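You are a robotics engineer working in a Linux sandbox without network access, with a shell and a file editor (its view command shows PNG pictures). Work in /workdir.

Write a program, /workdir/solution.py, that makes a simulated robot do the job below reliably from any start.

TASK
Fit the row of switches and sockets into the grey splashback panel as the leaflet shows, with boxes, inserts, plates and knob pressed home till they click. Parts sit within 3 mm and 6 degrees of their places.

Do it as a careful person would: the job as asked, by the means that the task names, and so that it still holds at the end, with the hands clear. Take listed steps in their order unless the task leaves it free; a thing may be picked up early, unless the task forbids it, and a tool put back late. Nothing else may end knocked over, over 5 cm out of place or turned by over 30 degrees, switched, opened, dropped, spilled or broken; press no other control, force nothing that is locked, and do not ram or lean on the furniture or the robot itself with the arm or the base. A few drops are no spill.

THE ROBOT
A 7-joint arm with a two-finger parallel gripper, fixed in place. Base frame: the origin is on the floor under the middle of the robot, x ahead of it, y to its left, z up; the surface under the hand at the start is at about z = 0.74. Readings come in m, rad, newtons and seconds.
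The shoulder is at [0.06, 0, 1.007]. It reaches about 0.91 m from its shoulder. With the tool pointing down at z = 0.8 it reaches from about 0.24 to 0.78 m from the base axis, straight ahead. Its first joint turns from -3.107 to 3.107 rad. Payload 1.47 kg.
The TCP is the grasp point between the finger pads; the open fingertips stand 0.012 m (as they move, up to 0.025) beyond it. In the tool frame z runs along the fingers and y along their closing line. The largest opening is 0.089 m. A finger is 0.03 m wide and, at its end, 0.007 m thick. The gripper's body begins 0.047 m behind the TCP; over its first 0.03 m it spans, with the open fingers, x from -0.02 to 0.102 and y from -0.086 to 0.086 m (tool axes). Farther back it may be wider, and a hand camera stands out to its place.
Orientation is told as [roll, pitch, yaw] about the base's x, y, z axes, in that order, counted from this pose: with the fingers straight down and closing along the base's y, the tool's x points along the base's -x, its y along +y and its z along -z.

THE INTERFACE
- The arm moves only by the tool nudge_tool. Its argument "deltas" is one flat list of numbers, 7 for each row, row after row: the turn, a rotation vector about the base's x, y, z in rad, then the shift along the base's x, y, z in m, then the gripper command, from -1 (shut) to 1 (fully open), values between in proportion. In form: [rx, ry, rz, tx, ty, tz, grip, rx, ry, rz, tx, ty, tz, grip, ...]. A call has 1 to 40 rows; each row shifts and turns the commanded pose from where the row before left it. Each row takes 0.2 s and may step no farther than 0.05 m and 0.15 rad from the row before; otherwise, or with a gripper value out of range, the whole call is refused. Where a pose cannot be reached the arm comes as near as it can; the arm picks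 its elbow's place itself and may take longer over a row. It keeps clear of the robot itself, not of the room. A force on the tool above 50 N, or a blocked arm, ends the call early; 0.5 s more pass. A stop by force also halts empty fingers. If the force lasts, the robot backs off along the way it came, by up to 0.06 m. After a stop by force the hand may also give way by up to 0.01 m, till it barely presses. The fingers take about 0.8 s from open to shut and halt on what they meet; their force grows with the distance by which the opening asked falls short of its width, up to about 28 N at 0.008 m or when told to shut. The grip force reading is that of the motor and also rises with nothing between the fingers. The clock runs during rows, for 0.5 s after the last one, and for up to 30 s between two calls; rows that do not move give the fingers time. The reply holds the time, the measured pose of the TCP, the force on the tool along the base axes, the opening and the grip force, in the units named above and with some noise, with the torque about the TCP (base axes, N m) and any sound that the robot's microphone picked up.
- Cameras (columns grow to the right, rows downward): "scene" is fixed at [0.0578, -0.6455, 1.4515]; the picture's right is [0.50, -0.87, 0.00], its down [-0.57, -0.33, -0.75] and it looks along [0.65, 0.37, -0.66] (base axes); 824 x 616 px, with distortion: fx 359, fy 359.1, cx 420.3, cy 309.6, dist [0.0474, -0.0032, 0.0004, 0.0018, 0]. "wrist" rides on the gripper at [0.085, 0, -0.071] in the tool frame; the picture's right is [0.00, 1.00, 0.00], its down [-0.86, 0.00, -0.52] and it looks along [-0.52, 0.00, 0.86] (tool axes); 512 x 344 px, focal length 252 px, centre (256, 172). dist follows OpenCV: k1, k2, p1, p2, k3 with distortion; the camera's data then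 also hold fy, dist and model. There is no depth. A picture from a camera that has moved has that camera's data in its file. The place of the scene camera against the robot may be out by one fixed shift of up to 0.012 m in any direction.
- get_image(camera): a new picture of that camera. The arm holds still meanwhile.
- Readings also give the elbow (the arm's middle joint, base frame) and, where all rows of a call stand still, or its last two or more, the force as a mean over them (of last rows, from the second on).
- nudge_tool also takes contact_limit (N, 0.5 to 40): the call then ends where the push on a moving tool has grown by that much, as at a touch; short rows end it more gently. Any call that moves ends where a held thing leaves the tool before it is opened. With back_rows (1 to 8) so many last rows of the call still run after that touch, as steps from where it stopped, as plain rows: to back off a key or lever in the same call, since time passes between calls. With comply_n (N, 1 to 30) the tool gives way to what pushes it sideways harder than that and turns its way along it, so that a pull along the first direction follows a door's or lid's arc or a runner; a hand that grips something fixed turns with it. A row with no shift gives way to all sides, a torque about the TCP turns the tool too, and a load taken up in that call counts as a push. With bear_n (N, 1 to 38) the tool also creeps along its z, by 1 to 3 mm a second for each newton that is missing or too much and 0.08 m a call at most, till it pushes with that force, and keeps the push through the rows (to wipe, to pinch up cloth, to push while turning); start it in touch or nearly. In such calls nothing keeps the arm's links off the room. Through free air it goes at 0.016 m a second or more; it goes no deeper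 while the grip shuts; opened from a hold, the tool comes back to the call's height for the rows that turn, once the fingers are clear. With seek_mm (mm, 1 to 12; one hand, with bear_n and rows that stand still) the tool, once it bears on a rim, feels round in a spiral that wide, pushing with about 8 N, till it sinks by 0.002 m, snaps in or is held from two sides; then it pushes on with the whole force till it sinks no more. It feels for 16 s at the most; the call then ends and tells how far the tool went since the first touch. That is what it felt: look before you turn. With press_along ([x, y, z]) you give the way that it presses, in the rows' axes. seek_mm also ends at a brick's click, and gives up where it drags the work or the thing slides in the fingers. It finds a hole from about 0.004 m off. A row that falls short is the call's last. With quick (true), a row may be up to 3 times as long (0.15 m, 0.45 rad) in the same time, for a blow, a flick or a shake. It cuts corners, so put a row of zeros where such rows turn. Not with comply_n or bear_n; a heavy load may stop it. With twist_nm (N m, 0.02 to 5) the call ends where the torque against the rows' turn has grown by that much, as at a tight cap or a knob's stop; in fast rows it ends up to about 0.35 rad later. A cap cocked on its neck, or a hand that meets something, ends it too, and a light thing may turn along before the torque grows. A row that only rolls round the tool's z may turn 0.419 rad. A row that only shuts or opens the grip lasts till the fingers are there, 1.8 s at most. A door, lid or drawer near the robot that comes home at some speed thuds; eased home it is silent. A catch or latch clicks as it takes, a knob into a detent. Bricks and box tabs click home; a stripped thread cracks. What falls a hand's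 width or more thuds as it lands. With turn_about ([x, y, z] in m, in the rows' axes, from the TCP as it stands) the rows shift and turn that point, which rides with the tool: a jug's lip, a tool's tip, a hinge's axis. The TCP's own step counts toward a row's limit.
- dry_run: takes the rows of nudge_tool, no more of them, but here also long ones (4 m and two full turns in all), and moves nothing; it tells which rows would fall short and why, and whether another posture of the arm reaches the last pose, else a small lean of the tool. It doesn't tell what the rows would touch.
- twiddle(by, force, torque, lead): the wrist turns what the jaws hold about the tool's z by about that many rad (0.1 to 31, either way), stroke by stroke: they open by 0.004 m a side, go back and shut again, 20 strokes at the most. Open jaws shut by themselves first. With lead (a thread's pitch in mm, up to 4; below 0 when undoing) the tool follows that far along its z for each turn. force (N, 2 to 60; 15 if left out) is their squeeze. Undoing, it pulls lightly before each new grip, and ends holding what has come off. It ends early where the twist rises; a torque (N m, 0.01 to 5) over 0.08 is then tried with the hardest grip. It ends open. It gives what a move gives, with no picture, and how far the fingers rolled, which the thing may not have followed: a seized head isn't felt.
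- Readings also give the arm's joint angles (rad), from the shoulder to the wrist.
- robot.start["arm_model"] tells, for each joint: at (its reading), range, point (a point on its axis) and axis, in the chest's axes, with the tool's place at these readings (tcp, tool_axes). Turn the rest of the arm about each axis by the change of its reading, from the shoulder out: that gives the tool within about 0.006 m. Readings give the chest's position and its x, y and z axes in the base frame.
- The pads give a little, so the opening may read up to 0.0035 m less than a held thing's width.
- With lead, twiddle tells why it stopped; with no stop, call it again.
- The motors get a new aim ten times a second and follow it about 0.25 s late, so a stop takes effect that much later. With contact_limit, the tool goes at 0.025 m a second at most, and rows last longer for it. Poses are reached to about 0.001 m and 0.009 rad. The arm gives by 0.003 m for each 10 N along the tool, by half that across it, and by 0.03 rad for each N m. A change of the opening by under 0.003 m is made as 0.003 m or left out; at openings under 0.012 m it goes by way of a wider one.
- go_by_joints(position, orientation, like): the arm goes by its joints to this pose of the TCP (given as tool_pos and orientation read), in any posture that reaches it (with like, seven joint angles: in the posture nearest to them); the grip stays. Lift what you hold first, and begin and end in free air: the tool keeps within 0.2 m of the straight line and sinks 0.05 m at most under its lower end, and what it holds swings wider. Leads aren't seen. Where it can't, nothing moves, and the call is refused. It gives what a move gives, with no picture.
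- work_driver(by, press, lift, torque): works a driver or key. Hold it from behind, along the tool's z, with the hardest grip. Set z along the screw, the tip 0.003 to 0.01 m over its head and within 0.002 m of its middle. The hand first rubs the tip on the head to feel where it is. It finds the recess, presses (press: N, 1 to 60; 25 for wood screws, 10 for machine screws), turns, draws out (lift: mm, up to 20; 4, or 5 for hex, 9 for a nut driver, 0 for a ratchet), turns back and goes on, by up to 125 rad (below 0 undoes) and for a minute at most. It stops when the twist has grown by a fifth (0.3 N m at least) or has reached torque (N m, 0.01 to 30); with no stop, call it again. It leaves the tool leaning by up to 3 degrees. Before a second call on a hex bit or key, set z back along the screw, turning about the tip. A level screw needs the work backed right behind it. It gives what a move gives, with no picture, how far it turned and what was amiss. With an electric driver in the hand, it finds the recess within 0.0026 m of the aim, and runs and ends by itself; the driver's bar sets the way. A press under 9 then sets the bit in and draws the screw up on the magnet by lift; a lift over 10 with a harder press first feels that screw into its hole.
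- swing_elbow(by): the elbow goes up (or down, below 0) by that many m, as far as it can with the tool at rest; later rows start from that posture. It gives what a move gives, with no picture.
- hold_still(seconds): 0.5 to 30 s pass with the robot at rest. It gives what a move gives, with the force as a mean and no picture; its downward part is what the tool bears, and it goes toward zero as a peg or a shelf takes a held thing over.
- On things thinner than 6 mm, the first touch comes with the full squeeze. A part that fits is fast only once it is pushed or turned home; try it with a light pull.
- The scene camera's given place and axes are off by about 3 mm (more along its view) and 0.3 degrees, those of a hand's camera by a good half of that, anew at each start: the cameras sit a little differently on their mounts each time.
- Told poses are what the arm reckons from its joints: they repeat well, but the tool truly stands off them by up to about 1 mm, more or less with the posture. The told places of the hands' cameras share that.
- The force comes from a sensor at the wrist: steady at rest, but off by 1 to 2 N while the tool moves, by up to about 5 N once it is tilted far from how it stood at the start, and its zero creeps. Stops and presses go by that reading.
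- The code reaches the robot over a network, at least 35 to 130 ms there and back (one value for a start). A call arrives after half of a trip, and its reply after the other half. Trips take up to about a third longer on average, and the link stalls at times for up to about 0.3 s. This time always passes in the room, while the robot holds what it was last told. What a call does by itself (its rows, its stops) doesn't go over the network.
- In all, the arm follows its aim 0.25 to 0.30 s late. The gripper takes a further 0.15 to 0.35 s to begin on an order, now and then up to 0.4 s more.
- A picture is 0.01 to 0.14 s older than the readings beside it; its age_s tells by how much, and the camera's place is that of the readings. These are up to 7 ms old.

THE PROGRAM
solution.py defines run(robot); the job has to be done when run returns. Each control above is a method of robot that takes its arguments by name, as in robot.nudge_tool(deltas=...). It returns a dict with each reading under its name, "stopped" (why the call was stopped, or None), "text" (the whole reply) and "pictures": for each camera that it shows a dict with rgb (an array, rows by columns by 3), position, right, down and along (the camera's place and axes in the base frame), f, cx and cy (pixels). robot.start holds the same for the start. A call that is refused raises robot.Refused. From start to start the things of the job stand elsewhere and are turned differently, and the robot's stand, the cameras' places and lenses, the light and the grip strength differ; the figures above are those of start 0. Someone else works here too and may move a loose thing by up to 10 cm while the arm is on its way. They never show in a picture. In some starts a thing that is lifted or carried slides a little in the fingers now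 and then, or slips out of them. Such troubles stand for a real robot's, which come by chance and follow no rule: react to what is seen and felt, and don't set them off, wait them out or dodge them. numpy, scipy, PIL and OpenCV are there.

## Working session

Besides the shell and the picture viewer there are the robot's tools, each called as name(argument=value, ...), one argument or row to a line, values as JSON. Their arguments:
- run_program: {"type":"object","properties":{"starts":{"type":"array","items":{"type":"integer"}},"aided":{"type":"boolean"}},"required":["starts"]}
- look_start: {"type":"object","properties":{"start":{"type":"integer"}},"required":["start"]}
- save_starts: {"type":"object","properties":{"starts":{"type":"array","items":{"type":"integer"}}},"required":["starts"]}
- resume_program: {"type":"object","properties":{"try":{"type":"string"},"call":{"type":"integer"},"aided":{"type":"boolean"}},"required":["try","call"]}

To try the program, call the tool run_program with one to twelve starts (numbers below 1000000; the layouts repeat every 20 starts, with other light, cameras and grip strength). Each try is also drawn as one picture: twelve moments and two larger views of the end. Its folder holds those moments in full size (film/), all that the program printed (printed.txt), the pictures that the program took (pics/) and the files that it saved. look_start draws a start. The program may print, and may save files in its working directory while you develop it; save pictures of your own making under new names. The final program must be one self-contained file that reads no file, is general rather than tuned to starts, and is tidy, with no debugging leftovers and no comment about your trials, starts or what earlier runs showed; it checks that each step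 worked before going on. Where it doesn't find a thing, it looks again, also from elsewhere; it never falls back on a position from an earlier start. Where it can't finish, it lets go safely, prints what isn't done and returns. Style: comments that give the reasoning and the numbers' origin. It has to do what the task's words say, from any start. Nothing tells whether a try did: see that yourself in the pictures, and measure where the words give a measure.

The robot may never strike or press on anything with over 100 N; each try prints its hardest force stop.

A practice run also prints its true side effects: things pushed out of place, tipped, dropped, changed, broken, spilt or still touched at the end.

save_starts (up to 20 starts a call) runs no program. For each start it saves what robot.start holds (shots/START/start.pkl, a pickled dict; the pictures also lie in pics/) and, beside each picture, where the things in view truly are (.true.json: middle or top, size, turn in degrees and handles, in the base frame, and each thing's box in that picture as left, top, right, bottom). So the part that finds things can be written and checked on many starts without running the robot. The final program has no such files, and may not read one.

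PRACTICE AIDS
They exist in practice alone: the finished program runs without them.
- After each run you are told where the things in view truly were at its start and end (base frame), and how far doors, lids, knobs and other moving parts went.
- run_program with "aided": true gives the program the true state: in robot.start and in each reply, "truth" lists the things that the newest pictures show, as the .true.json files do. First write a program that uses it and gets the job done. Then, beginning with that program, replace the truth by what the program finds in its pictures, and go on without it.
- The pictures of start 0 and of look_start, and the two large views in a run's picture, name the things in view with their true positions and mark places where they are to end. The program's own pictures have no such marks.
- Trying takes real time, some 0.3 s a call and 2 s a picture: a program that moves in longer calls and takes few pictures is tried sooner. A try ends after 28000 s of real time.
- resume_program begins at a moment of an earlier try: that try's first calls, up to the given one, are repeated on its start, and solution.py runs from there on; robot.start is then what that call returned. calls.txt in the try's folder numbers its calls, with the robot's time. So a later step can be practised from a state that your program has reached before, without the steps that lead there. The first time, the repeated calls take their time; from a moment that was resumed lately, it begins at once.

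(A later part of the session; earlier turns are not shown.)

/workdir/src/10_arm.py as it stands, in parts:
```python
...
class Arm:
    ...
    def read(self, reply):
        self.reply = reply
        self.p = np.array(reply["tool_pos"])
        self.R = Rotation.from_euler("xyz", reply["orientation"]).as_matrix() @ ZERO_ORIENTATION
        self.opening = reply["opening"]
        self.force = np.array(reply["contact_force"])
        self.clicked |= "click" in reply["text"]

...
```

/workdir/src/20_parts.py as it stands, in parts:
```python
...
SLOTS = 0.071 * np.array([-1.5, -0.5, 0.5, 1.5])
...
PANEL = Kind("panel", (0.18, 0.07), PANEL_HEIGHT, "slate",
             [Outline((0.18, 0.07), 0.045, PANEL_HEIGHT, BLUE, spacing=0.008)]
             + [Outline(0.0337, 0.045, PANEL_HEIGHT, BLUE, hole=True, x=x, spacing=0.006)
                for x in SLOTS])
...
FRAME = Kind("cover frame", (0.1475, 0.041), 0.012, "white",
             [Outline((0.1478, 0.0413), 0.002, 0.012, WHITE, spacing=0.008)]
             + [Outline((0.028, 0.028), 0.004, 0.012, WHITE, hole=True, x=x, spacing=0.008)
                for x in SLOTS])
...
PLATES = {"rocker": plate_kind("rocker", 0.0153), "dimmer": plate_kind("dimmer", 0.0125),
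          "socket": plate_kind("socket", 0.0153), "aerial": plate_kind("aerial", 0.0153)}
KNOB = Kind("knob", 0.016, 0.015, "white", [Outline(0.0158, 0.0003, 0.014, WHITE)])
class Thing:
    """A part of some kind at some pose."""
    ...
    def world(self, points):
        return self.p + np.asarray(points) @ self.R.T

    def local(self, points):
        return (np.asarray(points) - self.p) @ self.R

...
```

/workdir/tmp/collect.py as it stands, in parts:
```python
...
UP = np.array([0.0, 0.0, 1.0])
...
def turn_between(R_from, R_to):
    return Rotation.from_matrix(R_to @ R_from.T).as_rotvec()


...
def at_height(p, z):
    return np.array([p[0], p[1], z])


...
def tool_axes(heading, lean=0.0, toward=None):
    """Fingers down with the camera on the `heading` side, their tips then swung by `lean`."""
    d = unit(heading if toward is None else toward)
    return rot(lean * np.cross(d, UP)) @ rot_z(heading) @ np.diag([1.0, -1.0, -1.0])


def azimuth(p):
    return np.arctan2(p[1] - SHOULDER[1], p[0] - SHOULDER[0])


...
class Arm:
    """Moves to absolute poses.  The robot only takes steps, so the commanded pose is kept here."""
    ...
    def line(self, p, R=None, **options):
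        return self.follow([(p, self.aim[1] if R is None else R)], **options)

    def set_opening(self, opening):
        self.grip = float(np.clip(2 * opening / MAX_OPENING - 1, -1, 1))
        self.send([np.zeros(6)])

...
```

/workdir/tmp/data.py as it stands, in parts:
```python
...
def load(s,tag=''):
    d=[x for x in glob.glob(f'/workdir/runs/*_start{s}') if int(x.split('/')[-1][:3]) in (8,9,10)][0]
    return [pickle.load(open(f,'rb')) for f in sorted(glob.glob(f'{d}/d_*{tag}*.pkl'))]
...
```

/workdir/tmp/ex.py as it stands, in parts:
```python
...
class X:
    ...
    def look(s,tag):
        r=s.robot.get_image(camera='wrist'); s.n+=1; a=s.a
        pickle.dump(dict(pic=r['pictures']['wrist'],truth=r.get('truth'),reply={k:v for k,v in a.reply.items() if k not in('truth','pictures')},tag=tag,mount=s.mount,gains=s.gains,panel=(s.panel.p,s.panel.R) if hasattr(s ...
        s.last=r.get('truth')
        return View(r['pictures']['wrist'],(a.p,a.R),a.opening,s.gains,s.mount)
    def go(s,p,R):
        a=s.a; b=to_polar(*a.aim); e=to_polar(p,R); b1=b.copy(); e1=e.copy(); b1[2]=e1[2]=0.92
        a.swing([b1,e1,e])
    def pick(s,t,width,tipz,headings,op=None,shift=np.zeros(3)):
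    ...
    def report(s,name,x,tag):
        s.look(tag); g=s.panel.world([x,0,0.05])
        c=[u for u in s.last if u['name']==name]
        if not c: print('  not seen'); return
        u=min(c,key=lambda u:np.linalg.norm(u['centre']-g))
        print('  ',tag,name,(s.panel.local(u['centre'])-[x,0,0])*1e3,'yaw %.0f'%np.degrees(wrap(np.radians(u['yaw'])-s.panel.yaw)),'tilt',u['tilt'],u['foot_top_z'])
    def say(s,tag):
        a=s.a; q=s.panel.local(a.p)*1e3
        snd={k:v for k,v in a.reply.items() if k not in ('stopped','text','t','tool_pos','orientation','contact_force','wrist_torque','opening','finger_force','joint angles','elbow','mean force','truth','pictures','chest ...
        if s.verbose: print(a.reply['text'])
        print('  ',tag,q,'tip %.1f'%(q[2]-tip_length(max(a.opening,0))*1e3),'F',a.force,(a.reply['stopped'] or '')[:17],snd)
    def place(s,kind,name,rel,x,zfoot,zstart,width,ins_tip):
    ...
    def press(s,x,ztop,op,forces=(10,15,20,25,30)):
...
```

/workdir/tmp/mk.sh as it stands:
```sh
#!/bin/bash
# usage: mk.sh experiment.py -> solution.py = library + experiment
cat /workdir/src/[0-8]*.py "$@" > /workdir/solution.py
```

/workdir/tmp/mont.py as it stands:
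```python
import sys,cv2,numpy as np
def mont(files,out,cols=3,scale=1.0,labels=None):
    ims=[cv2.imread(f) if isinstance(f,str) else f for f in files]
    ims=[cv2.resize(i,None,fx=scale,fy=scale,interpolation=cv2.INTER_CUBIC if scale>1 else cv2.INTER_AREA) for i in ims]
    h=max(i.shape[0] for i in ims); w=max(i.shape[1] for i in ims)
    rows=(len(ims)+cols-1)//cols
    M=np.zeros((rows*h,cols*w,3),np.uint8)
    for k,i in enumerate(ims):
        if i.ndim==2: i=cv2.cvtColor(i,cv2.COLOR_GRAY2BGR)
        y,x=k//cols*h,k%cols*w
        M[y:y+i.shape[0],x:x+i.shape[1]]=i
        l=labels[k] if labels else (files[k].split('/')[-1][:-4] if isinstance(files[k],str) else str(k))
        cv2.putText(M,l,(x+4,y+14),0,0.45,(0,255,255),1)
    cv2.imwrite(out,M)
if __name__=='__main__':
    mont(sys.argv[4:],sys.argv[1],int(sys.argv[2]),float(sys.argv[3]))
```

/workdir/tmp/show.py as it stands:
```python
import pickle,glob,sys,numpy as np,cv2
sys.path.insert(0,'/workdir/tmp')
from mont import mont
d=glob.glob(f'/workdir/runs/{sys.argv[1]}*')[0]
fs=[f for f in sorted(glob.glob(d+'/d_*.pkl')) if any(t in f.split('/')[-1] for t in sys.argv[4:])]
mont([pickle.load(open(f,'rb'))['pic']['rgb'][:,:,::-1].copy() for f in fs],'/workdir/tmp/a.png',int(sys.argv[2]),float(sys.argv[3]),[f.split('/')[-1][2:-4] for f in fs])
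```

```bash
cd /workdir && sed -n 75,150p runs/013_start112/printed.txt | sed -e "s/{\"joints allow[^]]*\]//" -e "s/, 'stopped in row.*//" | cut -c1-150; sed -i "s/snd={k:v for k,v in a.reply.items() if k not in.*/snd=a.reply.get('heard','')/" tmp/ex.py; sed -i 's/self.clicked |= "click" in reply\["text"\]/self.clicked |= any(sound in str(reply.get("heard")) for sound in ("snap", "click"))/' src/10_arm.py
```

```text
   bear 25 [-35.6   0.8  49.6] tip 25.3 F [ -7.5 -10.3  25.4]  }
   bear 30 [-35.5   0.4  48.6] tip 24.3 F [ -8.8 -11.8  29.9]  , 'heard': 'snap'}
   pressed flush box [ 0.  -0.3 40. ] yaw 124 tilt 0 [0.762, 0.799]
grip flush box 67.6 27.0 [0.2 0.3 0. ]
  inhand shift [ 3.4 -0.6 -0.4] tilt [-66.1 -12.1 997.7] match 0.97 yaw -44.8
   settled [ 32.7   1.6 104.1] tip 84.9 F [ 0.2 -0.2 -0.2]  }
     err [-0.2 -0.2 -0.7]
   down [33.   1.3 78.6] tip 59.4 F [ 0.   0.1 -0.1]  }
   touch [35.4  1.  50.5] tip 26.2 F [0.1 0.2 1. ] stopped in row 1: 
   bear 10 [35.4  1.4 50.2] tip 25.9 F [-3.2 -2.  10.2]  }
   bear 15 [35.4  1.5 50. ] tip 25.7 F [-4.7 -3.4 14.4]  }
   bear 20 [35.4  1.6 49.5] tip 25.2 F [-6.8 -5.4 20.1]  }
   bear 25 [35.4  1.  49. ] tip 24.7 F [-8.6 -6.9 24.2]  , 'heard': 'snap'}
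   bear 30 [35.4  1.1 48.9] tip 24.6 F [-10.8 -10.2  29.6]  }
   pressed flush box [ 0.4  0.5 40. ] yaw 135 tilt 0 [0.762, 0.799]
grip flush box 68.7 28.1 [0.4 0.1 0.2]
  inhand shift [-0.4 -0.2  0. ] tilt [  -5.9   -2.8 1000. ] match 0.92 yaw -39.0
   settled [106.9   0.3 102.9] tip 84.1 F [ 0.  -0.1 -0.5]  }
     err [-0.2  0.2 -0.2]
   down [107.2   0.4  79. ] tip 60.2 F [ 0.1  0.2 -0.1]  }
   touch [106.    0.2  50.4] tip 26.1 F [ 0.3 -0.1  0.4] stopped in row 1: 
   bear 10 [106.2   0.5  50.1] tip 25.8 F [-3.4 -1.7 10. ]  }
   bear 15 [106.2   0.5  49.9] tip 25.6 F [-4.1 -3.2 15.3]  }
   bear 20 [106.2   0.6  49.8] tip 25.5 F [-7.3 -4.4 20.1]  }
   bear 25 [106.1   0.7  49.6] tip 25.3 F [-8.3 -6.1 25.4]  }
   bear 30 [105.9   0.1  48.7] tip 24.4 F [-11.6  -8.7  29.5]  , 'heard': 'snap'}
   pressed flush box [ 0.1  0.6 40. ] yaw 49 tilt 0 [0.762, 0.799]
grip red light switch insert 42.0 27.5 [0.3 0.  0.1]
  inhand shift [ 0.3 -0.6 -0.2] tilt [   2.5   -5.5 1000. ] match 0.60 yaw -0.1
   settled [-107.     0.7  110.5] tip 86.8 F [ 0.   0.  -0.7]  }
     err [ 0.5 -0.6  0.6]
   down [-106.8    0.7   87.2] tip 63.5 F [ 0.  -0.4 -0.1] stopped in row 10 
   released red light switch insert [-0.4  0.3 54. ] yaw -180 tilt 0 [0.776, 0.812]
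   touch [-106.3   -0.    97.7] tip 72.8 F [-0.1 -0.6  1.4] stopped in row 1: 
   bear 10 [-106.4    0.2   97.6] tip 72.7 F [-2.  -3.7 10. ]  }
   bear 15 [-106.3    0.8   97.1] tip 72.2 F [-3.6 -6.2 14.6]  }
   bear 20 [-107.9    0.7   96.2] tip 71.2 F [-4.1 -5.8 17.5]  , 'heard': 'snap'}
   pressed red light switch insert [ 0.3 -0.4 53. ] yaw -180 tilt 0 [0.775, 0.811]
grip blue dimmer insert 42.0 27.6 [0.3 0.  0.1]
  inhand shift [-0.1 -0.2 -0.3] tilt [  -6.    -1.4 1000. ] match 0.68 yaw 0.2
   settled [-35.6   0.5 111.3] tip 87.6 F [ 0.  -0.1 -0.9]  }
     err [0.  0.2 0.1]
   down [-35.8   0.5  87.5] tip 63.8 F [0.6 0.3 0.1] stopped in row 10 
   released blue dimmer insert [ 0.  -0.3 62. ] yaw -180 tilt 0 [0.776, 0.828]
   touch [-35.3   0.1  97.8] tip 72.9 F [ 0.  -0.1  0.1] stopped in row 1: 
   bear 10 [-35.4   0.5  97.6] tip 72.7 F [-3.  -4.  10.1]  }
   bear 15 [-35.6   0.6  97.5] tip 72.6 F [-4.6 -6.  16. ]  }
   bear 20 [-35.6   0.6  97.4] tip 72.5 F [-5.8 -6.4 21.1]  }
   bear 25 [-37.6   0.3  96.2] tip 71.2 F [-7.2 -7.2 22.2]  , 'heard': 'snap'}
   pressed blue dimmer insert [ 0.  -0.3 61. ] yaw -180 tilt 0 [0.775, 0.827]
grip black socket insert 42.0 27.5 [-0.1  0.3 -0.1]
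  inhand shift [-0.3 -0.3  0. ] tilt [  9.5  -7.9 999.9] match 0.70 yaw -1.0
   settled [ 36.4   0.8 111.6] tip 87.9 F [ 0.2  0.3 -0.2]  }
     err [-0.2  0.2 -0.1]
   down [35.7  1.3 87.8] tip 64.1 F [-0.6  0.3  0.9] stopped in row 10 
   released black socket insert [ 0.4  0.5 54. ] yaw 1 tilt 0 [0.776, 0.812]
   touch [35.8  0.5 97.8] tip 72.9 F [-0.6 -0.2  1.7] stopped in row 1: 
   bear 10 [35.8  0.5 97.6] tip 72.7 F [-1.1 -1.   9.3]  }
   bear 15 [35.8  0.8 97.5] tip 72.6 F [-3.1 -2.9 15.1]  }
   bear 20 [35.8  0.2 96.2] tip 71.3 F [-6.5 -6.  19.1]  , 'heard': 'snap'}
   pressed black socket insert [ 0.4  0.5 53. ] yaw 1 tilt 0 [0.775, 0.811]
grip green aerial insert 42.0 27.6 [0.5 0.6 0.1]
  inhand shift [-0.4 -0.9 -0.1] tilt [ 17.3  -3.6 999.8] match 0.75 yaw -1.0
   settled [106.5   0.3 110.8] tip 87.1 F [ 0.   0.4 -0.6]  }
     err [ 1.  -0.1  0.4]
   down [106.6   0.7  87.3] tip 63.6 F [-0.4 -0.4  0.8] stopped in row 11 
   released green aerial insert [ 0.1  0.6 54. ] yaw -179 tilt 0 [0.776, 0.812]
   touch [106.4   0.4  97.3] tip 72.4 F [0.  0.3 1.2] stopped in row 1: 
   bear 10 [106.6   0.9  97.1] tip 72.2 F [-3.3 -0.8 11.6]  }
   bear 15 [106.8   1.   97.2] tip 72.3 F [-4.8 -1.8 15.4]  }
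   bear 20 [106.5   0.3  96.3] tip 71.4 F [-6.7 -4.3 20. ]  , 'heard': 'snap'}
   pressed green aerial insert [ 0.1  0.6 53. ] yaw -179 tilt 0 [0.775, 0.811]
```

```bash
cd /workdir && cat > tmp/e3.py <<'EOF'
def resumed(robot,path):
    s=X.__new__(X); s.robot=robot; s.a=Arm(robot); s.n=100
    s.mount,s.gains,p,R,s.T=pickle.load(open(path,'rb')); s.panel=Thing(PANEL,p,R); s.h=s.panel.yaw+np.pi/2
    return s
def run(robot):
    s=resumed(robot,'/workdir/runs/013_start112/state.pkl'); a=s.a
    t=[t for t in s.T if t['name']=='cover frame'][0]; y=np.radians(t['yaw'])
    rel=s.pick(t,0.015,0.007,[y+np.pi/2,y-np.pi/2],op=0.035)
    s.place(FRAME,'cover frame',rel,0,0.055,0.09,0.015,0.06)
    s.look('down')
    a.set_opening(0.02); s.say('open'); a.line(a.aim[0]+0.04*UP); s.report('cover frame',0,'released')
    a.line(s.panel.world([0,-0.04,0.2]),tool_axes(s.h,0.3)); s.report('cover frame',0,'top')
    for n,x in zip(('rocker plate','dimmer plate','socket plate','aerial plate'),SLOTS):
        t=[t for t in s.T if t['name']==n][0]; y=np.radians(t['yaw']); k=PLATES[n.split()[0]]
        rel=s.pick(t,0.055,k.height-0.006,[y+np.pi/2,y-np.pi/2])
        s.place(k,n,rel,x,0.055,0.09 if 'dim' in n else 0.076,0.055,0.06)
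        s.look('down')
        a.set_opening(0.062); a.line(a.aim[0]+0.04*UP); s.report(n,x,'released')
        s.press(x,0.08,0.04); s.report(n,x,'pressed')
    n='dimmer knob'; t=[t for t in s.T if t['name']==n][0]; x=SLOTS[1]
    rel=s.pick(t,0.032,0.004,[azimuth(t['centre'])])
    s.place(KNOB,n,rel,x,0.07,0.09,0.032,0.06)
    s.look('down')
    a.set_opening(0.04); a.line(a.aim[0]+0.04*UP); s.report(n,x,'released')
    s.press(x,0.095,0); s.report(n,x,'pressed')
    a.set_opening(0.088)
    a.line(s.panel.world([0,-0.04,0.2]),tool_axes(s.h,0.3)); s.report('cover frame',0,'top')
EOF
tmp/mk.sh tmp/ex.py tmp/e3.py
```

```text
(no output)
```

resume_program(
  try="013_start112",
  call=232,
  aided=true,
)

```text
start 112: the program ran to its end; ended at 489 s after 153 calls; force stops 0; side effects: none; picture: runs/014_start112/film.png
truly, at the start (base frame, m): cover frame middle [0.285, 0.247, 0.746], turned -38.0 degrees; flush box middle [0.111, 0.377, 0.758], turned -135.0 degrees; flush box middle [0.216, 0.526, 0.758], turned 107.0 degrees; flush box middle [0.332, 0.578, 0.758], turned 110.0 degrees; flush box middle [0.141, 0.657, 0.758], turned 44.0 degrees; red light switch insert middle [0.455, 0.085, 0.758], turned -170.0 degrees; blue dimmer insert middle [0.649, 0.052, 0.766], turned 18.0 degrees; black socket insert middle [0.633, 0.223, 0.758], turned -79.0 degrees; green aerial insert middle [0.734, 0.172, 0.758], turned 128.0 degrees; rocker plate middle [0.525, 0.181, 0.748], turned 45.0 degrees; dimmer plate middle [-0.074, 0.615, 0.746], turned -43.0 degrees; socket plate middle [0.524, 0.436, 0.748], turned 173.0 degrees; aerial plate middle [0.037, 0.526, 0.748], turned -156.0 degrees; dimmer knob middle [0.613, -0.049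, 0.747], turned 97.0 degrees
truly, at the end (base frame, m): cover frame middle [0.38, 0.352, 0.804], turned -45.0 degrees; blue dimmer insert middle [0.355, 0.377, 0.801], turned 135.0 degrees; green aerial insert middle [0.456, 0.277, 0.794], turned 134.0 degrees; rocker plate middle [0.305, 0.427, 0.813], turned 135.0 degrees; dimmer plate middle [0.355, 0.377, 0.81], turned -45.0 degrees; socket plate middle [0.406, 0.327, 0.812], turned 136.0 degrees; aerial plate middle [0.168, 0.548, 0.748], turned -92.0 degrees; dimmer knob middle [0.355, 0.377, 0.824], turned 148.0 degrees; leaflet middle [0.552, 0.646, 0.873], turned -47.0 degrees
 0.7  0.4 71. ] yaw 0 tilt 0 [0.805, 0.818]
   touch [-35.3  -0.2 102. ] tip 78.1 F [0.1 0.2 1.5] stopped in row 1: 
   bear 10 [-35.8   0.4 101.4] tip 77.5 F [-2.2 -2.7 10.7]  
   bear 15 [-36.    0.5 101.3] tip 77.5 F [-3.9 -4.8 15.2]  
   bear 20 [-36.1   1.2 101. ] tip 76.8 F [-4.7 -5.1 19.7]  snap
   pressed dimmer plate [ 0.  -0.3 70. ] yaw 0 tilt 0 [0.804, 0.816]
grip socket plate 54.5 27.8 [0.1 0.7 0.2]
  inhand shift [-0.1  1.1 -0.9] tilt [  2.7 -13.6 999.9] match 0.90 yaw -0.1
   settled [ 34.8  -1.2 109.9] tip 88.0 F [-0.1  0.4  0.3]  
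     err [ 0.3 -0.3  0.4]
   down [35.3 -0.6 96.6] tip 74.7 F [0.3 0.7 0.8] stopped in row 7: 
   released socket plate [-0.3 -0.2 73. ] yaw -180 tilt 0 [0.805, 0.821]
   touch [ 34.7  -0.6 104.7] tip 80.8 F [-0.1  0.7  1.5] stopped in row 1: 
   bear 10 [ 35.3   0.1 104.6] tip 80.7 F [-2.9 -0.8 10.3]  
   bear 15 [ 35.2   0.2 104.5] tip 80.7 F [-5.1 -4.2 15.2]  
   bear 20 [ 34.9  -0.1 103.3] tip 79.5 F [-7.  -5.3 19.6]  snap
   pressed socket plate [ 0.4  0.5 72. ] yaw -179 tilt 0 [0.804, 0.819]
grip aerial plate 54.5 27.7 [0.2 0.7 0.4]
  inhand shift [ 0.6  0.8 -0. ] tilt [ 16.1   4.2 999.9] match 0.08 yaw 37.2
   settled [105.7   0.1 109. ] tip 84.7 F [0.1 0.9 0.1]  
     err [ 0.  -0.3  0.6]
   down [106.1   0.4  95.7] tip 71.4 F [0.3 0.6 0.5] stopped in row 8: 
   released aerial plate [-395.1  -11.9    8. ] yaw -47 tilt 180 [0.74, 0.755]
   touch [106.8   0.   94.4] tip 70.5 F [-0.3  1.8  0.1] stopped in row 2: 
   bear 10 [106.7   1.2  93.2] tip 69.4 F [-2.3  0.1  9.6]  
   bear 15 [106.4   1.6  92.2] tip 68.5 F [-5.  -0.9 15.3]  
   pressed aerial plate [-395.1  -11.9    8. ] yaw -47 tilt 180 [0.74, 0.755]
grip dimmer knob 31.2 27.7 [0.2 0.7 0.3]
  inhand shift [-0.1  0.8  0. ] tilt [  -4.9   -1.9 1000. ] match 0.45 yaw 12.2
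   settled [-35.3  -0.5 121. ] tip 96.4 F [ 0.   0.8 -0.1]  
     err [-0.2  0.  -0.4]
   down [-35.5   0.1 106.7] tip 82.1 F [-0.2  0.2  1.1] stopped in row 7: 
   released dimmer knob [ 0.  -0.3 85. ] yaw -167 tilt 0 [0.818, 0.833]
   touch [-35.8   0.1 117.4] tip 93.1 F [-0.3  0.8  1.7] stopped in row 1: 
   bear 10 [-35.7   0.  117.3] tip 93.0 F [-2.  -0.6 10.1]  
   bear 15 [-35.8   0.  117.1] tip 92.8 F [-3.7 -2.8 16.2]  
   bear 20 [-36.    0.2 117.1] tip 92.8 F [-4.9 -4.5 20.4]  
   bear 25 [-35.9   0.1 116. ] tip 91.7 F [-6.3 -6.4 23.3]  snap
   pressed dimmer knob [ 0.  -0.3 84. ] yaw -167 tilt 0 [0.817, 0.832]
   top cover frame [-0.1 -0.3 64. ] yaw 0 tilt 0 [0.797, 0.811]
```

```bash
cd /workdir && ls runs | tail -2; head -50 runs/014*/printed.txt | cut -c1-150; python3 tmp/show.py 014 4 0.85 hand down released top
```

```text
013_start112
014_start112
grip cover frame 15.3 27.9 [0.  0.4 0.4]
  inhand shift [-0.1  0.3 -0.1] tilt [   4.    4. 1000.] match 0.64 yaw -0.1
   settled [ -0.8  -0.5 123.1] tip 98.1 F [ 0.2  0.2 -0.4]  
     err [ 0.3 -0.7  0.6]
   down [-0.1  0.4 93.3] tip 68.3 F [0.3 0.2 0.6] stopped in row 13 
   open [-0.9 -0.2 93.9] tip 68.9 F [0.1 0.4 0.7]  
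   released cover frame [-0.1 -0.3 63. ] yaw 0 tilt 0 [0.797, 0.809]
   top cover frame [-0.1 -0.3 63. ] yaw 0 tilt 0 [0.797, 0.809]
grip rocker plate 54.5 27.8 [0.7 0.9 0.5]
  inhand shift [-1.1 -0.5  0.2] tilt [   0.5    0.2 1000. ] match 0.80 yaw 0.2
   settled [-104.4   -0.6  108. ] tip 86.1 F [ 0.7  0.3 -0.3]  
     err [0.  0.3 0.6]
   down [-105.    -0.3  101.9] tip 80.0 F [0.1 0.7 0.9] stopped in row 5: 
   released rocker plate [-0.4  0.3 73. ] yaw -180 tilt 0 [0.805, 0.821]
   touch [-106.5   -0.1  104.2] tip 80.3 F [0.5 0.2 1.6] stopped in row 1: 
   bear 10 [-106.8    0.2  103.8] tip 79.9 F [-1.4 -2.9 10.5]  
   bear 15 [-106.9    0.2  103.4] tip 79.6 F [-2.2 -4.6 14.9]  
   bear 20 [-107.3    1.1  100.3] tip 77.6 F [-1.5 -2.1 14.6]  
   pressed rocker plate [ 0.3 -0.4 73. ] yaw -180 tilt 0 [0.805, 0.821]
grip dimmer plate 54.5 27.4 [0.6 0.7 0.5]
  inhand shift [ 0.4 -0.2 -0.3] tilt [   5.3   -6.7 1000. ] match 0.83 yaw -0.5
   settled [-36.    0.3 119.7] tip 97.8 F [0.1 0.7 0.3]  
     err [ 0.2 -0.2  0.6]
   down [-35.5   0.7  93.2] tip 71.3 F [0.3 0.1 1.1] stopped in row 12 
   released dimmer plate [ 0.7  0.4 71. ] yaw 0 tilt 0 [0.805, 0.818]
   touch [-35.3  -0.2 102. ] tip 78.1 F [0.1 0.2 1.5] stopped in row 1: 
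   bear 10 [-35.8   0.4 101.4] tip 77.5 F [-2.2 -2.7 10.7]  
   bear 15 [-36.    0.5 101.3] tip 77.5 F [-3.9 -4.8 15.2]  
   bear 20 [-36.1   1.2 101. ] tip 76.8 F [-4.7 -5.1 19.7]  snap
   pressed dimmer plate [ 0.  -0.3 70. ] yaw 0 tilt 0 [0.804, 0.816]
grip socket plate 54.5 27.8 [0.1 0.7 0.2]
  inhand shift [-0.1  1.1 -0.9] tilt [  2.7 -13.6 999.9] match 0.90 yaw -0.1
   settled [ 34.8  -1.2 109.9] tip 88.0 F [-0.1  0.4  0.3]  
     err [ 0.3 -0.3  0.4]
   down [35.3 -0.6 96.6] tip 74.7 F [0.3 0.7 0.8] stopped in row 7: 
   released socket plate [-0.3 -0.2 73. ] yaw -180 tilt 0 [0.805, 0.821]
   touch [ 34.7  -0.6 104.7] tip 80.8 F [-0.1  0.7  1.5] stopped in row 1: 
   bear 10 [ 35.3   0.1 104.6] tip 80.7 F [-2.9 -0.8 10.3]  
   bear 15 [ 35.2   0.2 104.5] tip 80.7 F [-5.1 -4.2 15.2]  
   bear 20 [ 34.9  -0.1 103.3] tip 79.5 F [-7.  -5.3 19.6]  snap
   pressed socket plate [ 0.4  0.5 72. ] yaw -179 tilt 0 [0.804, 0.819]
grip aerial plate 54.5 27.7 [0.2 0.7 0.4]
  inhand shift [ 0.6  0.8 -0. ] tilt [ 16.1   4.2 999.9] match 0.08 yaw 37.2
   settled [105.7   0.1 109. ] tip 84.7 F [0.1 0.9 0.1]  
     err [ 0.  -0.3  0.6]
   down [106.1   0.4  95.7] tip 71.4 F [0.3 0.6 0.5] stopped in row 8: 
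   released aerial plate [-395.1  -11.9    8. ] yaw -47 tilt 180 [0.74, 0.755]
   touch [106.8   0.   94.4] tip 70.5 F [-0.3  1.8  0.1] stopped in row 2: 
   bear 10 [106.7   1.2  93.2] tip 69.4 F [-2.3  0.1  9.6]  
   bear 15 [106.4   1.6  92.2] tip 68.5 F [-5.  -0.9 15.3]  
```

View /workdir/tmp/a.png

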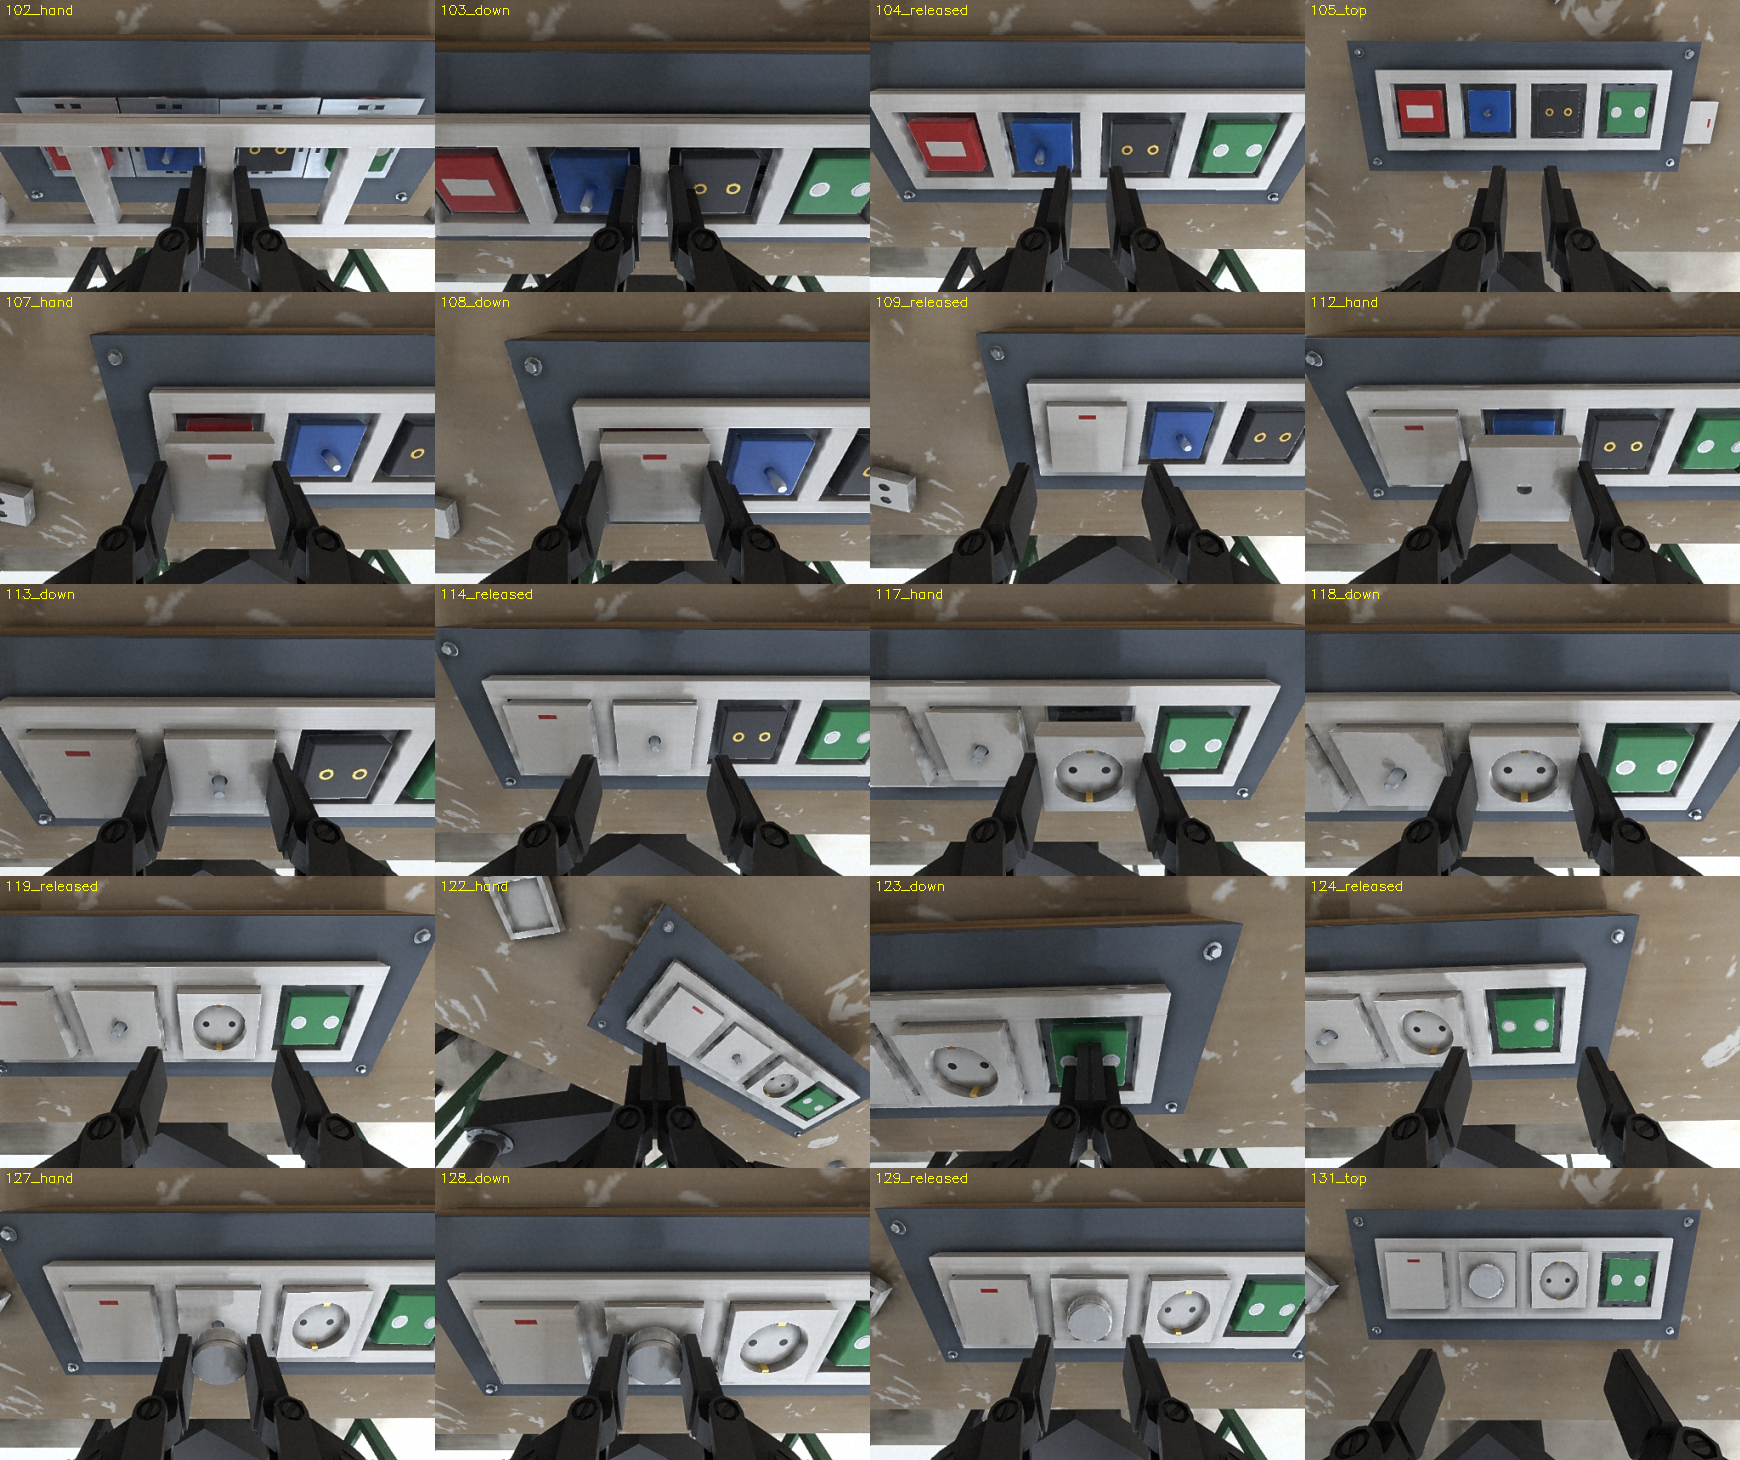

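```bash
cd /workdir && cat >> tmp/ex.py <<'EOF'
def resumed(robot,path):
    s=X.__new__(X); s.robot=robot; s.a=Arm(robot); s.n=100
    s.mount,s.gains,p,R,s.T=pickle.load(open(path,'rb')); s.panel=Thing(PANEL,p,R); s.h=s.panel.yaw+np.pi/2
    return s
def probe(s,kind,rel,x,zstart,zend,offs):
    """holds the part, tries offsets (mm, mm, mrad); prints where its foot stopped"""
    a=s.a; R=tool_axes(s.h); off=rel[0]*[1,0,1]
    s.go(s.panel.world([x,0,zstart+0.02])-R@off,R); s.look('hand')
    for dx,dy,dyaw in offs:
        R=tool_axes(s.h+dyaw*1e-3); tgt=s.panel.world([x+dx*1e-3,dy*1e-3,zstart])-R@off
        a.line(at_height(a.aim[0],tgt[2])); a.line(tgt,R)
        for i in range(3):
            e=tgt-a.p
            if np.linalg.norm(e[:2])<0.0003: break
            a.line(a.aim[0]+at_height(e,0))
        a.line(a.aim[0]-(zstart-zend)*UP,contact_limit=6,step=0.002)
        q=s.panel.local(a.p+a.R@off)*1e3-[x*1e3,0,0]
        print('   try',dx,dy,dyaw,'foot',q,'yaw %.0f'%(1e3*turn_between(tool_axes(s.h),a.R)[2]),'F',a.force)
EOF
cat > tmp/e3.py <<'EOF'
def run(robot):
    s=resumed(robot,'/workdir/runs/013_start112/state.pkl'); a=s.a
    t=[t for t in s.T if t['name']=='cover frame'][0]; y=np.radians(t['yaw'])
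    rel=s.pick(t,0.015,0.008,[y+np.pi/2,y-np.pi/2],op=0.035)
    probe(s,FRAME,rel,0,0.073,0.054,[(0,0,0),(1,0,0),(-1,0,0),(0,1,0),(0,-1,0),(0,2,0),(0,-2,0),(0,3,0),(0,-3,0),(0,0,10),(0,0,-10),(0,0,20),(0,0,-20),(2,0,0)])
    a.set_opening(0.02); s.say('open'); a.line(a.aim[0]+0.04*UP); s.report('cover frame',0,'released')
    n='rocker plate'; x=SLOTS[0]
    t=[t for t in s.T if t['name']==n][0]; y=np.radians(t['yaw']); k=PLATES[n.split()[0]]
    rel=s.pick(t,0.055,0.0065,[y+np.pi/2])
    probe(s,k,rel,x,0.075,0.061,[(0,0,0),(1,0,0),(-1,0,0),(2,0,0),(-2,0,0),(0,1,0),(0,-1,0),(0,2,0),(0,-2,0),(0,0,20),(0,0,-20),(0,0,40),(0,0,-40),(0,0,0)])
    a.set_opening(0.062); a.line(a.aim[0]+0.04*UP); s.report(n,x,'released')
    s.press(x,0.08,0.0); s.report(n,x,'pressed')
EOF
tmp/mk.sh tmp/ex.py tmp/e3.py; python3 -c "
import pickle
st=pickle.load(open('shots/0/start.pkl','rb')); print(st['arm_model'])"; cat tmp/kin.py
```

```text
{'at': [-0.62465, -0.1302, 0.0391, 1.92073, 0.00489, 1.35071, 2.55132], 'range': [[-3.05433, 3.05433], [-2.02458, 2.05949], [-3.05433, 3.05433], [-0.05236, 3.15905], [-3.05433, 3.05433], [-1.65806, 3.10669], [-3.05433, 3.05433]], 'point': [[0.06, 0.0, 0.0], [0.06, 0.0, 0.0], [0.0291, 0.0223, 0.2905], [0.0725, -0.0065, 0.2973], [0.3651, -0.2007, 0.2983], [0.3651, -0.2007, 0.2983], [0.4284, -0.2428, 0.2013]], 'axis': [[0.0, 0.0, 1.0], [0.5848, 0.8112, 0.0], [-0.1054, 0.076, 0.9915], [0.553, 0.8332, -0.0051], [0.8125, -0.5406, -0.2181], [0.5538, 0.8326, -0.0004], [0.0, -0.0005, -1.0]], 'slides': [False, False, False, False, False, False, False], 'tcp': [0.4284, -0.2429, 0.0515], 'tool_axes': [[-1.0, -0.0033, 0.0], [-0.0033, 1.0, -0.0005], [0.0, -0.0005, -1.0]]}
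class Kin:
    def __init__(s,start):
        m=start['arm_model']
        s.at=np.array(m['at']); s.lo,s.hi=np.array(m['range']).T
        s.pt=np.array(m['point']); s.ax=np.array(m['axis']); s.ax/=np.linalg.norm(s.ax,axis=1)[:,None]
        s.tcp=np.array(m['tcp']); s.Rt=np.array(m['tool_axes']).T
        s.base=np.array(start['chest position'])
        s.K=[np.array([[0,-a[2],a[1]],[a[2],0,-a[0]],[-a[1],a[0],0]]) for a in s.ax]
    def fk(s,q):
        R=np.eye(3); t=np.zeros(3); P=[];A=[]
        for i in range(7):
            P.append(R@s.pt[i]+t); A.append(R@s.ax[i])
            d=q[i]-s.at[i]; K=s.K[i]
            Ri=np.eye(3)+np.sin(d)*K+(1-np.cos(d))*K@K
            t=t+R@(s.pt[i]-Ri@s.pt[i]); R=R@Ri
        return R@s.tcp+t+s.base,R@s.Rt,np.array(P)+s.base,np.array(A)
    def ik(s,p,R,q0,it=60):
        q=np.array(q0,float)
        for k in range(it):
            pp,RR,P,A=s.fk(q)
            e=np.r_[p-pp,0.3*Rot.from_matrix(R@RR.T).as_rotvec()]
            if np.linalg.norm(e)<2e-4: break
            J=np.vstack([np.cross(A,pp-P).T,0.3*A.T])
            dq=J.T@np.linalg.solve(J@J.T+1e-3*np.eye(6),e)
            q=np.clip(q+dq*min(1,0.4/np.abs(dq).max()),s.lo+.03,s.hi-.03)
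        return q,np.linalg.norm(e)
```

resume_program(
  try="013_start112",
  call=232,
  aided=true,
)

```text
start 112: the program ran to its end; ended at 494 s after 180 calls; force stops 0; side effects: none; picture: runs/015_start112/film.png
truly, at the start (base frame, m): cover frame middle [0.285, 0.247, 0.746], turned -38.0 degrees; flush box middle [0.111, 0.377, 0.758], turned -135.0 degrees; flush box middle [0.216, 0.526, 0.758], turned 107.0 degrees; flush box middle [0.332, 0.578, 0.758], turned 110.0 degrees; flush box middle [0.141, 0.657, 0.758], turned 44.0 degrees; red light switch insert middle [0.455, 0.085, 0.758], turned -170.0 degrees; blue dimmer insert middle [0.649, 0.052, 0.766], turned 18.0 degrees; black socket insert middle [0.633, 0.223, 0.758], turned -79.0 degrees; green aerial insert middle [0.734, 0.172, 0.758], turned 128.0 degrees; rocker plate middle [0.525, 0.181, 0.748], turned 45.0 degrees; dimmer plate middle [-0.074, 0.615, 0.746], turned -43.0 degrees; socket plate middle [0.524, 0.436, 0.748], turned 173.0 degrees; aerial plate middle [0.037, 0.526, 0.748], turned -156.0 degrees; dimmer knob middle [0.613, -0.049, 0.747], turned 97.0 degrees
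truly, at the end (base frame, m): cover frame middle [0.38, 0.353, 0.803], turned -45.0 degrees; blue dimmer insert middle [0.355, 0.377, 0.801], turned 135.0 degrees; black socket insert middle [0.406, 0.327, 0.793], turned -44.0 degrees; green aerial insert middle [0.456, 0.277, 0.793], turned 136.0 degrees; rocker plate middle [0.305, 0.428, 0.813], turned -45.0 degrees; dimmer plate middle [-0.074, 0.615, 0.746], turned -43.0 degrees; socket plate middle [0.524, 0.436, 0.748], turned 173.0 degrees; aerial plate middle [0.037, 0.526, 0.748], turned -156.0 degrees; dimmer knob middle [0.613, -0.049, 0.747], turned 97.0 degrees; leaflet middle [0.552, 0.646, 0.873], turned -47.0 degrees
grip cover frame 15.3 27.8 [0.2 0.3 0.3]
   try 0 0 0 foot [ 0.1  0.1 60.8] yaw 4 F [0.  0.6 0.3]
   try 1 0 0 foot [-0.  -0.5 61.6] yaw -1 F [-0.4  1.3  0.2]
   try -1 0 0 foot [-1.   0.3 61.7] yaw -3 F [ 1.9 -1.   0.5]
   try 0 1 0 foot [ 0.1  0.9 61.4] yaw -1 F [ 0.1  1.  -0.2]
   try 0 -1 0 foot [-0.3 -0.3 60.7] yaw -1 F [0.3 0.8 0.5]
   try 0 2 0 foot [-0.1  2.1 61.3] yaw -1 F [0.  1.  0.3]
   try 0 -2 0 foot [-0.3 -1.2 60.9] yaw -1 F [0.1 0.5 1.4]
   try 0 3 0 foot [-0.2  3.4 61.3] yaw -1 F [0.3 0.5 0.3]
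   try 0 -3 0 foot [-0.1 -2.7 61. ] yaw 1 F [-0.1 -0.2  1.5]
   try 0 0 10 foot [-0.1  0.2 61. ] yaw 8 F [0.  0.5 1. ]
   try 0 0 -10 foot [-0.2  0.2 60.8] yaw -4 F [0.2 0.8 0.8]
   try 0 0 20 foot [ 0.1  1.1 61.4] yaw 17 F [0.4 0.1 0.5]
   try 0 0 -20 foot [-0.3  0.4 61.7] yaw -20 F [0.  0.1 0.5]
   try 2 0 0 foot [ 1.9  0.  63.5] yaw -5 F [-0.5  0.5  1. ]
   open [ 2.8 -1.5 96.5] tip 71.5 F [0.9 0.4 1.4]  
   released cover frame [ 1.3 -0.3 65. ] yaw 0 tilt 1 [0.797, 0.814]
grip rocker plate 54.5 27.4 [0.1 0.5 0.4]
   try 0 0 0 foot [-0.8  0.4 73.6] yaw 6 F [0.1 0.6 1. ]
   try 1 0 0 foot [ 0.3  1.  73.4] yaw -3 F [0.3 0.4 0.6]
   try -1 0 0 foot [-0.6  0.5 73.6] yaw -5 F [-0.1  0.3  0.7]
   try 2 0 0 foot [ 1.9  0.8 71.4] yaw 5 F [0.1 0.5 1.1]
   try -2 0 0 foot [-2.2  1.8 73.4] yaw -3 F [-0.2  0.5  1.2]
   try 0 1 0 foot [-0.7  1.7 73.4] yaw 1 F [0.  1.6 1. ]
   try 0 -1 0 foot [ 0.  -0.8 73.6] yaw 1 F [-0.1  0.9  0.9]
   try 0 2 0 foot [-0.2  2.3 73.5] yaw 3 F [0.4 0.7 0.7]
   try 0 -2 0 foot [-0.3 -1.5 73.6] yaw -5 F [0.4 1.  1.1]
   try 0 0 20 foot [-0.5  1.  73.8] yaw 22 F [-0.3  0.2  1.5]
   try 0 0 -20 foot [-0.3  1.2 73.7] yaw -20 F [0.2 0.7 1. ]
   try 0 0 40 foot [-0.6  1.  73.9] yaw 34 F [-0.1  0.5  1.2]
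   try 0 0 -40 foot [-0.3  0.9 73.2] yaw -32 F [0.2 0.8 0.6]
   try 0 0 0 foot [-0.6  0.1 73.7] yaw -8 F [0.5 0.9 0.5]
   released rocker plate [ 1.7  1.  76. ] yaw 0 tilt 10 [0.804, 0.829]
   touch [-105.8    0.5  108.7] tip 84.4 F [0.  0.5 1.4] stopped in row 1: 
   bear 10 [-105.8    1.2  108.3] tip 84.0 F [0.6 1.  2.5]  
   bear 15 [-106.3    0.7  103.1] tip 78.8 F [-3.  -4.2 16.5]  
   pressed rocker plate [-0.4  0.3 73. ] yaw 0 tilt 0 [0.805, 0.821]
```

```bash
cd /workdir && head -20 runs/015*/printed.txt | cut -c1-150
```

```text
grip cover frame 15.3 27.8 [0.2 0.3 0.3]
   try 0 0 0 foot [ 0.1  0.1 60.8] yaw 4 F [0.  0.6 0.3]
   try 1 0 0 foot [-0.  -0.5 61.6] yaw -1 F [-0.4  1.3  0.2]
   try -1 0 0 foot [-1.   0.3 61.7] yaw -3 F [ 1.9 -1.   0.5]
   try 0 1 0 foot [ 0.1  0.9 61.4] yaw -1 F [ 0.1  1.  -0.2]
   try 0 -1 0 foot [-0.3 -0.3 60.7] yaw -1 F [0.3 0.8 0.5]
   try 0 2 0 foot [-0.1  2.1 61.3] yaw -1 F [0.  1.  0.3]
   try 0 -2 0 foot [-0.3 -1.2 60.9] yaw -1 F [0.1 0.5 1.4]
   try 0 3 0 foot [-0.2  3.4 61.3] yaw -1 F [0.3 0.5 0.3]
   try 0 -3 0 foot [-0.1 -2.7 61. ] yaw 1 F [-0.1 -0.2  1.5]
   try 0 0 10 foot [-0.1  0.2 61. ] yaw 8 F [0.  0.5 1. ]
   try 0 0 -10 foot [-0.2  0.2 60.8] yaw -4 F [0.2 0.8 0.8]
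   try 0 0 20 foot [ 0.1  1.1 61.4] yaw 17 F [0.4 0.1 0.5]
   try 0 0 -20 foot [-0.3  0.4 61.7] yaw -20 F [0.  0.1 0.5]
   try 2 0 0 foot [ 1.9  0.  63.5] yaw -5 F [-0.5  0.5  1. ]
   open [ 2.8 -1.5 96.5] tip 71.5 F [0.9 0.4 1.4]  
   released cover frame [ 1.3 -0.3 65. ] yaw 0 tilt 1 [0.797, 0.814]
grip rocker plate 54.5 27.4 [0.1 0.5 0.4]
   try 0 0 0 foot [-0.8  0.4 73.6] yaw 6 F [0.1 0.6 1. ]
   try 1 0 0 foot [ 0.3  1.  73.4] yaw -3 F [0.3 0.4 0.6]
```

```bash
cd /workdir && sed -n 1,24p runs/014_start112/calls.txt | tr '\n' ';'; grep -n "" runs/014_start112/calls.txt | sed -n 232,256p | tr '\n' ';'; cat > tmp/e3.py <<'EOF'
def run(robot):
    s=resumed(robot,'/workdir/runs/013_start112/state.pkl'); a=s.a
    t=[t for t in s.T if t['name']=='cover frame'][0]; y=np.radians(t['yaw'])
    rel=s.pick(t,0.015,0.007,[y+np.pi/2,y-np.pi/2],op=0.035)
    probe(s,FRAME,rel,0,0.073,0.054,[(0,0,0)])
    a.set_opening(0.02); s.say('open'); a.line(a.aim[0]+0.04*UP); s.report('cover frame',0,'released')
    O=[(0,0,0),(1,0,0),(-1,0,0),(2,0,0),(-2,0,0),(0,1,0),(0,-1,0),(0,2,0),(0,-2,0),(0,0,20),(0,0,-20),(0,0,40),(0,0,-40),(0,0,0)]
    n='dimmer plate'; x=SLOTS[1]
    t=[t for t in s.T if t['name']==n][0]; y=np.radians(t['yaw']); k=PLATES[n.split()[0]]
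    rel=s.pick(t,0.055,0.0065,[y+np.pi/2,y-np.pi/2])
    probe(s,k,rel,x,0.082,0.061,O)
    a.set_opening(0.062); a.line(a.aim[0]+0.04*UP); s.report(n,x,'released')
    s.press(x,0.08,0.016); s.report(n,x,'pressed')
    n='dimmer knob'; t=[t for t in s.T if t['name']==n][0]; x=SLOTS[1]
    rel=s.pick(t,0.032,0.003,[azimuth(t['centre'])])
    probe(s,KNOB,rel,x,0.09,0.074,O[:9]+[(3,0,0),(0,3,0),(0,0,0)])
    a.set_opening(0.04); a.line(a.aim[0]+0.04*UP); s.report(n,x,'released')
    s.press(x,0.095,0); s.report(n,x,'pressed')
    n='rocker plate'; x=SLOTS[0]
    t=[t for t in s.T if t['name']==n][0]; y=np.radians(t['yaw']); k=PLATES[n.split()[0]]
    rel=s.pick(t,0.055,0.0065,[y+np.pi/2])
    probe(s,k,rel,x,0.075,0.061,[(0,0,0)])
    a.set_opening(0.062); a.line(a.aim[0]+0.04*UP); s.report(n,x,'released')
    s.press(x,0.08,0.0); s.report(n,x,'pressed')
EOF
tmp/mk.sh tmp/ex.py tmp/e3.py
```

```text
1 0.8 s nudge_tool;2 4.0 s go_by_joints;3 6.1 s nudge_tool;4 6.2 s get_image;5 6.3 s get_image;6 8.8 s nudge_tool;7 8.9 s get_image;8 12.1 s nudge_tool;9 12.2 s get_image;10 14.6 s nudge_tool;11 14.7 s get_image;12 22.1 s nudge_tool;13 22.1 s get_image;14 25.7 s nudge_tool;15 25.8 s get_image;16 27.0 s nudge_tool;17 27.1 s get_image;18 29.2 s nudge_tool;19 30.4 s nudge_tool;20 31.6 s nudge_tool;21 32.6 s nudge_tool;22 35.6 s nudge_tool;23 35.7 s get_image;24 37.5 s nudge_tool;232:232 302.6 s nudge_tool;233:233 305.0 s nudge_tool;234:234 305.1 s get_image;235:235 306.5 s nudge_tool;236:236 307.3 s nudge_tool;237:237 308.9 s nudge_tool;238:238 310.3 s nudge_tool;239:239 311.5 s nudge_tool;240:240 313.7 s nudge_tool;241:241 313.8 s get_image;242:242 314.6 s nudge_tool;243:243 315.4 s nudge_tool;244:244 316.2 s nudge_tool;245:245 317.0 s nudge_tool;246:246 320.2 s nudge_tool;247:247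 320.3 s get_image;248:248 321.7 s nudge_tool;249:249 322.7 s nudge_tool;250:250 322.7 s get_image;251:251 323.9 s nudge_tool;252:252 324.0 s get_image;253:253 328.2 s nudge_tool;254:254 328.3 s get_image;255:255 330.1 s nudge_tool;256:256 331.0 s nudge_tool;
```

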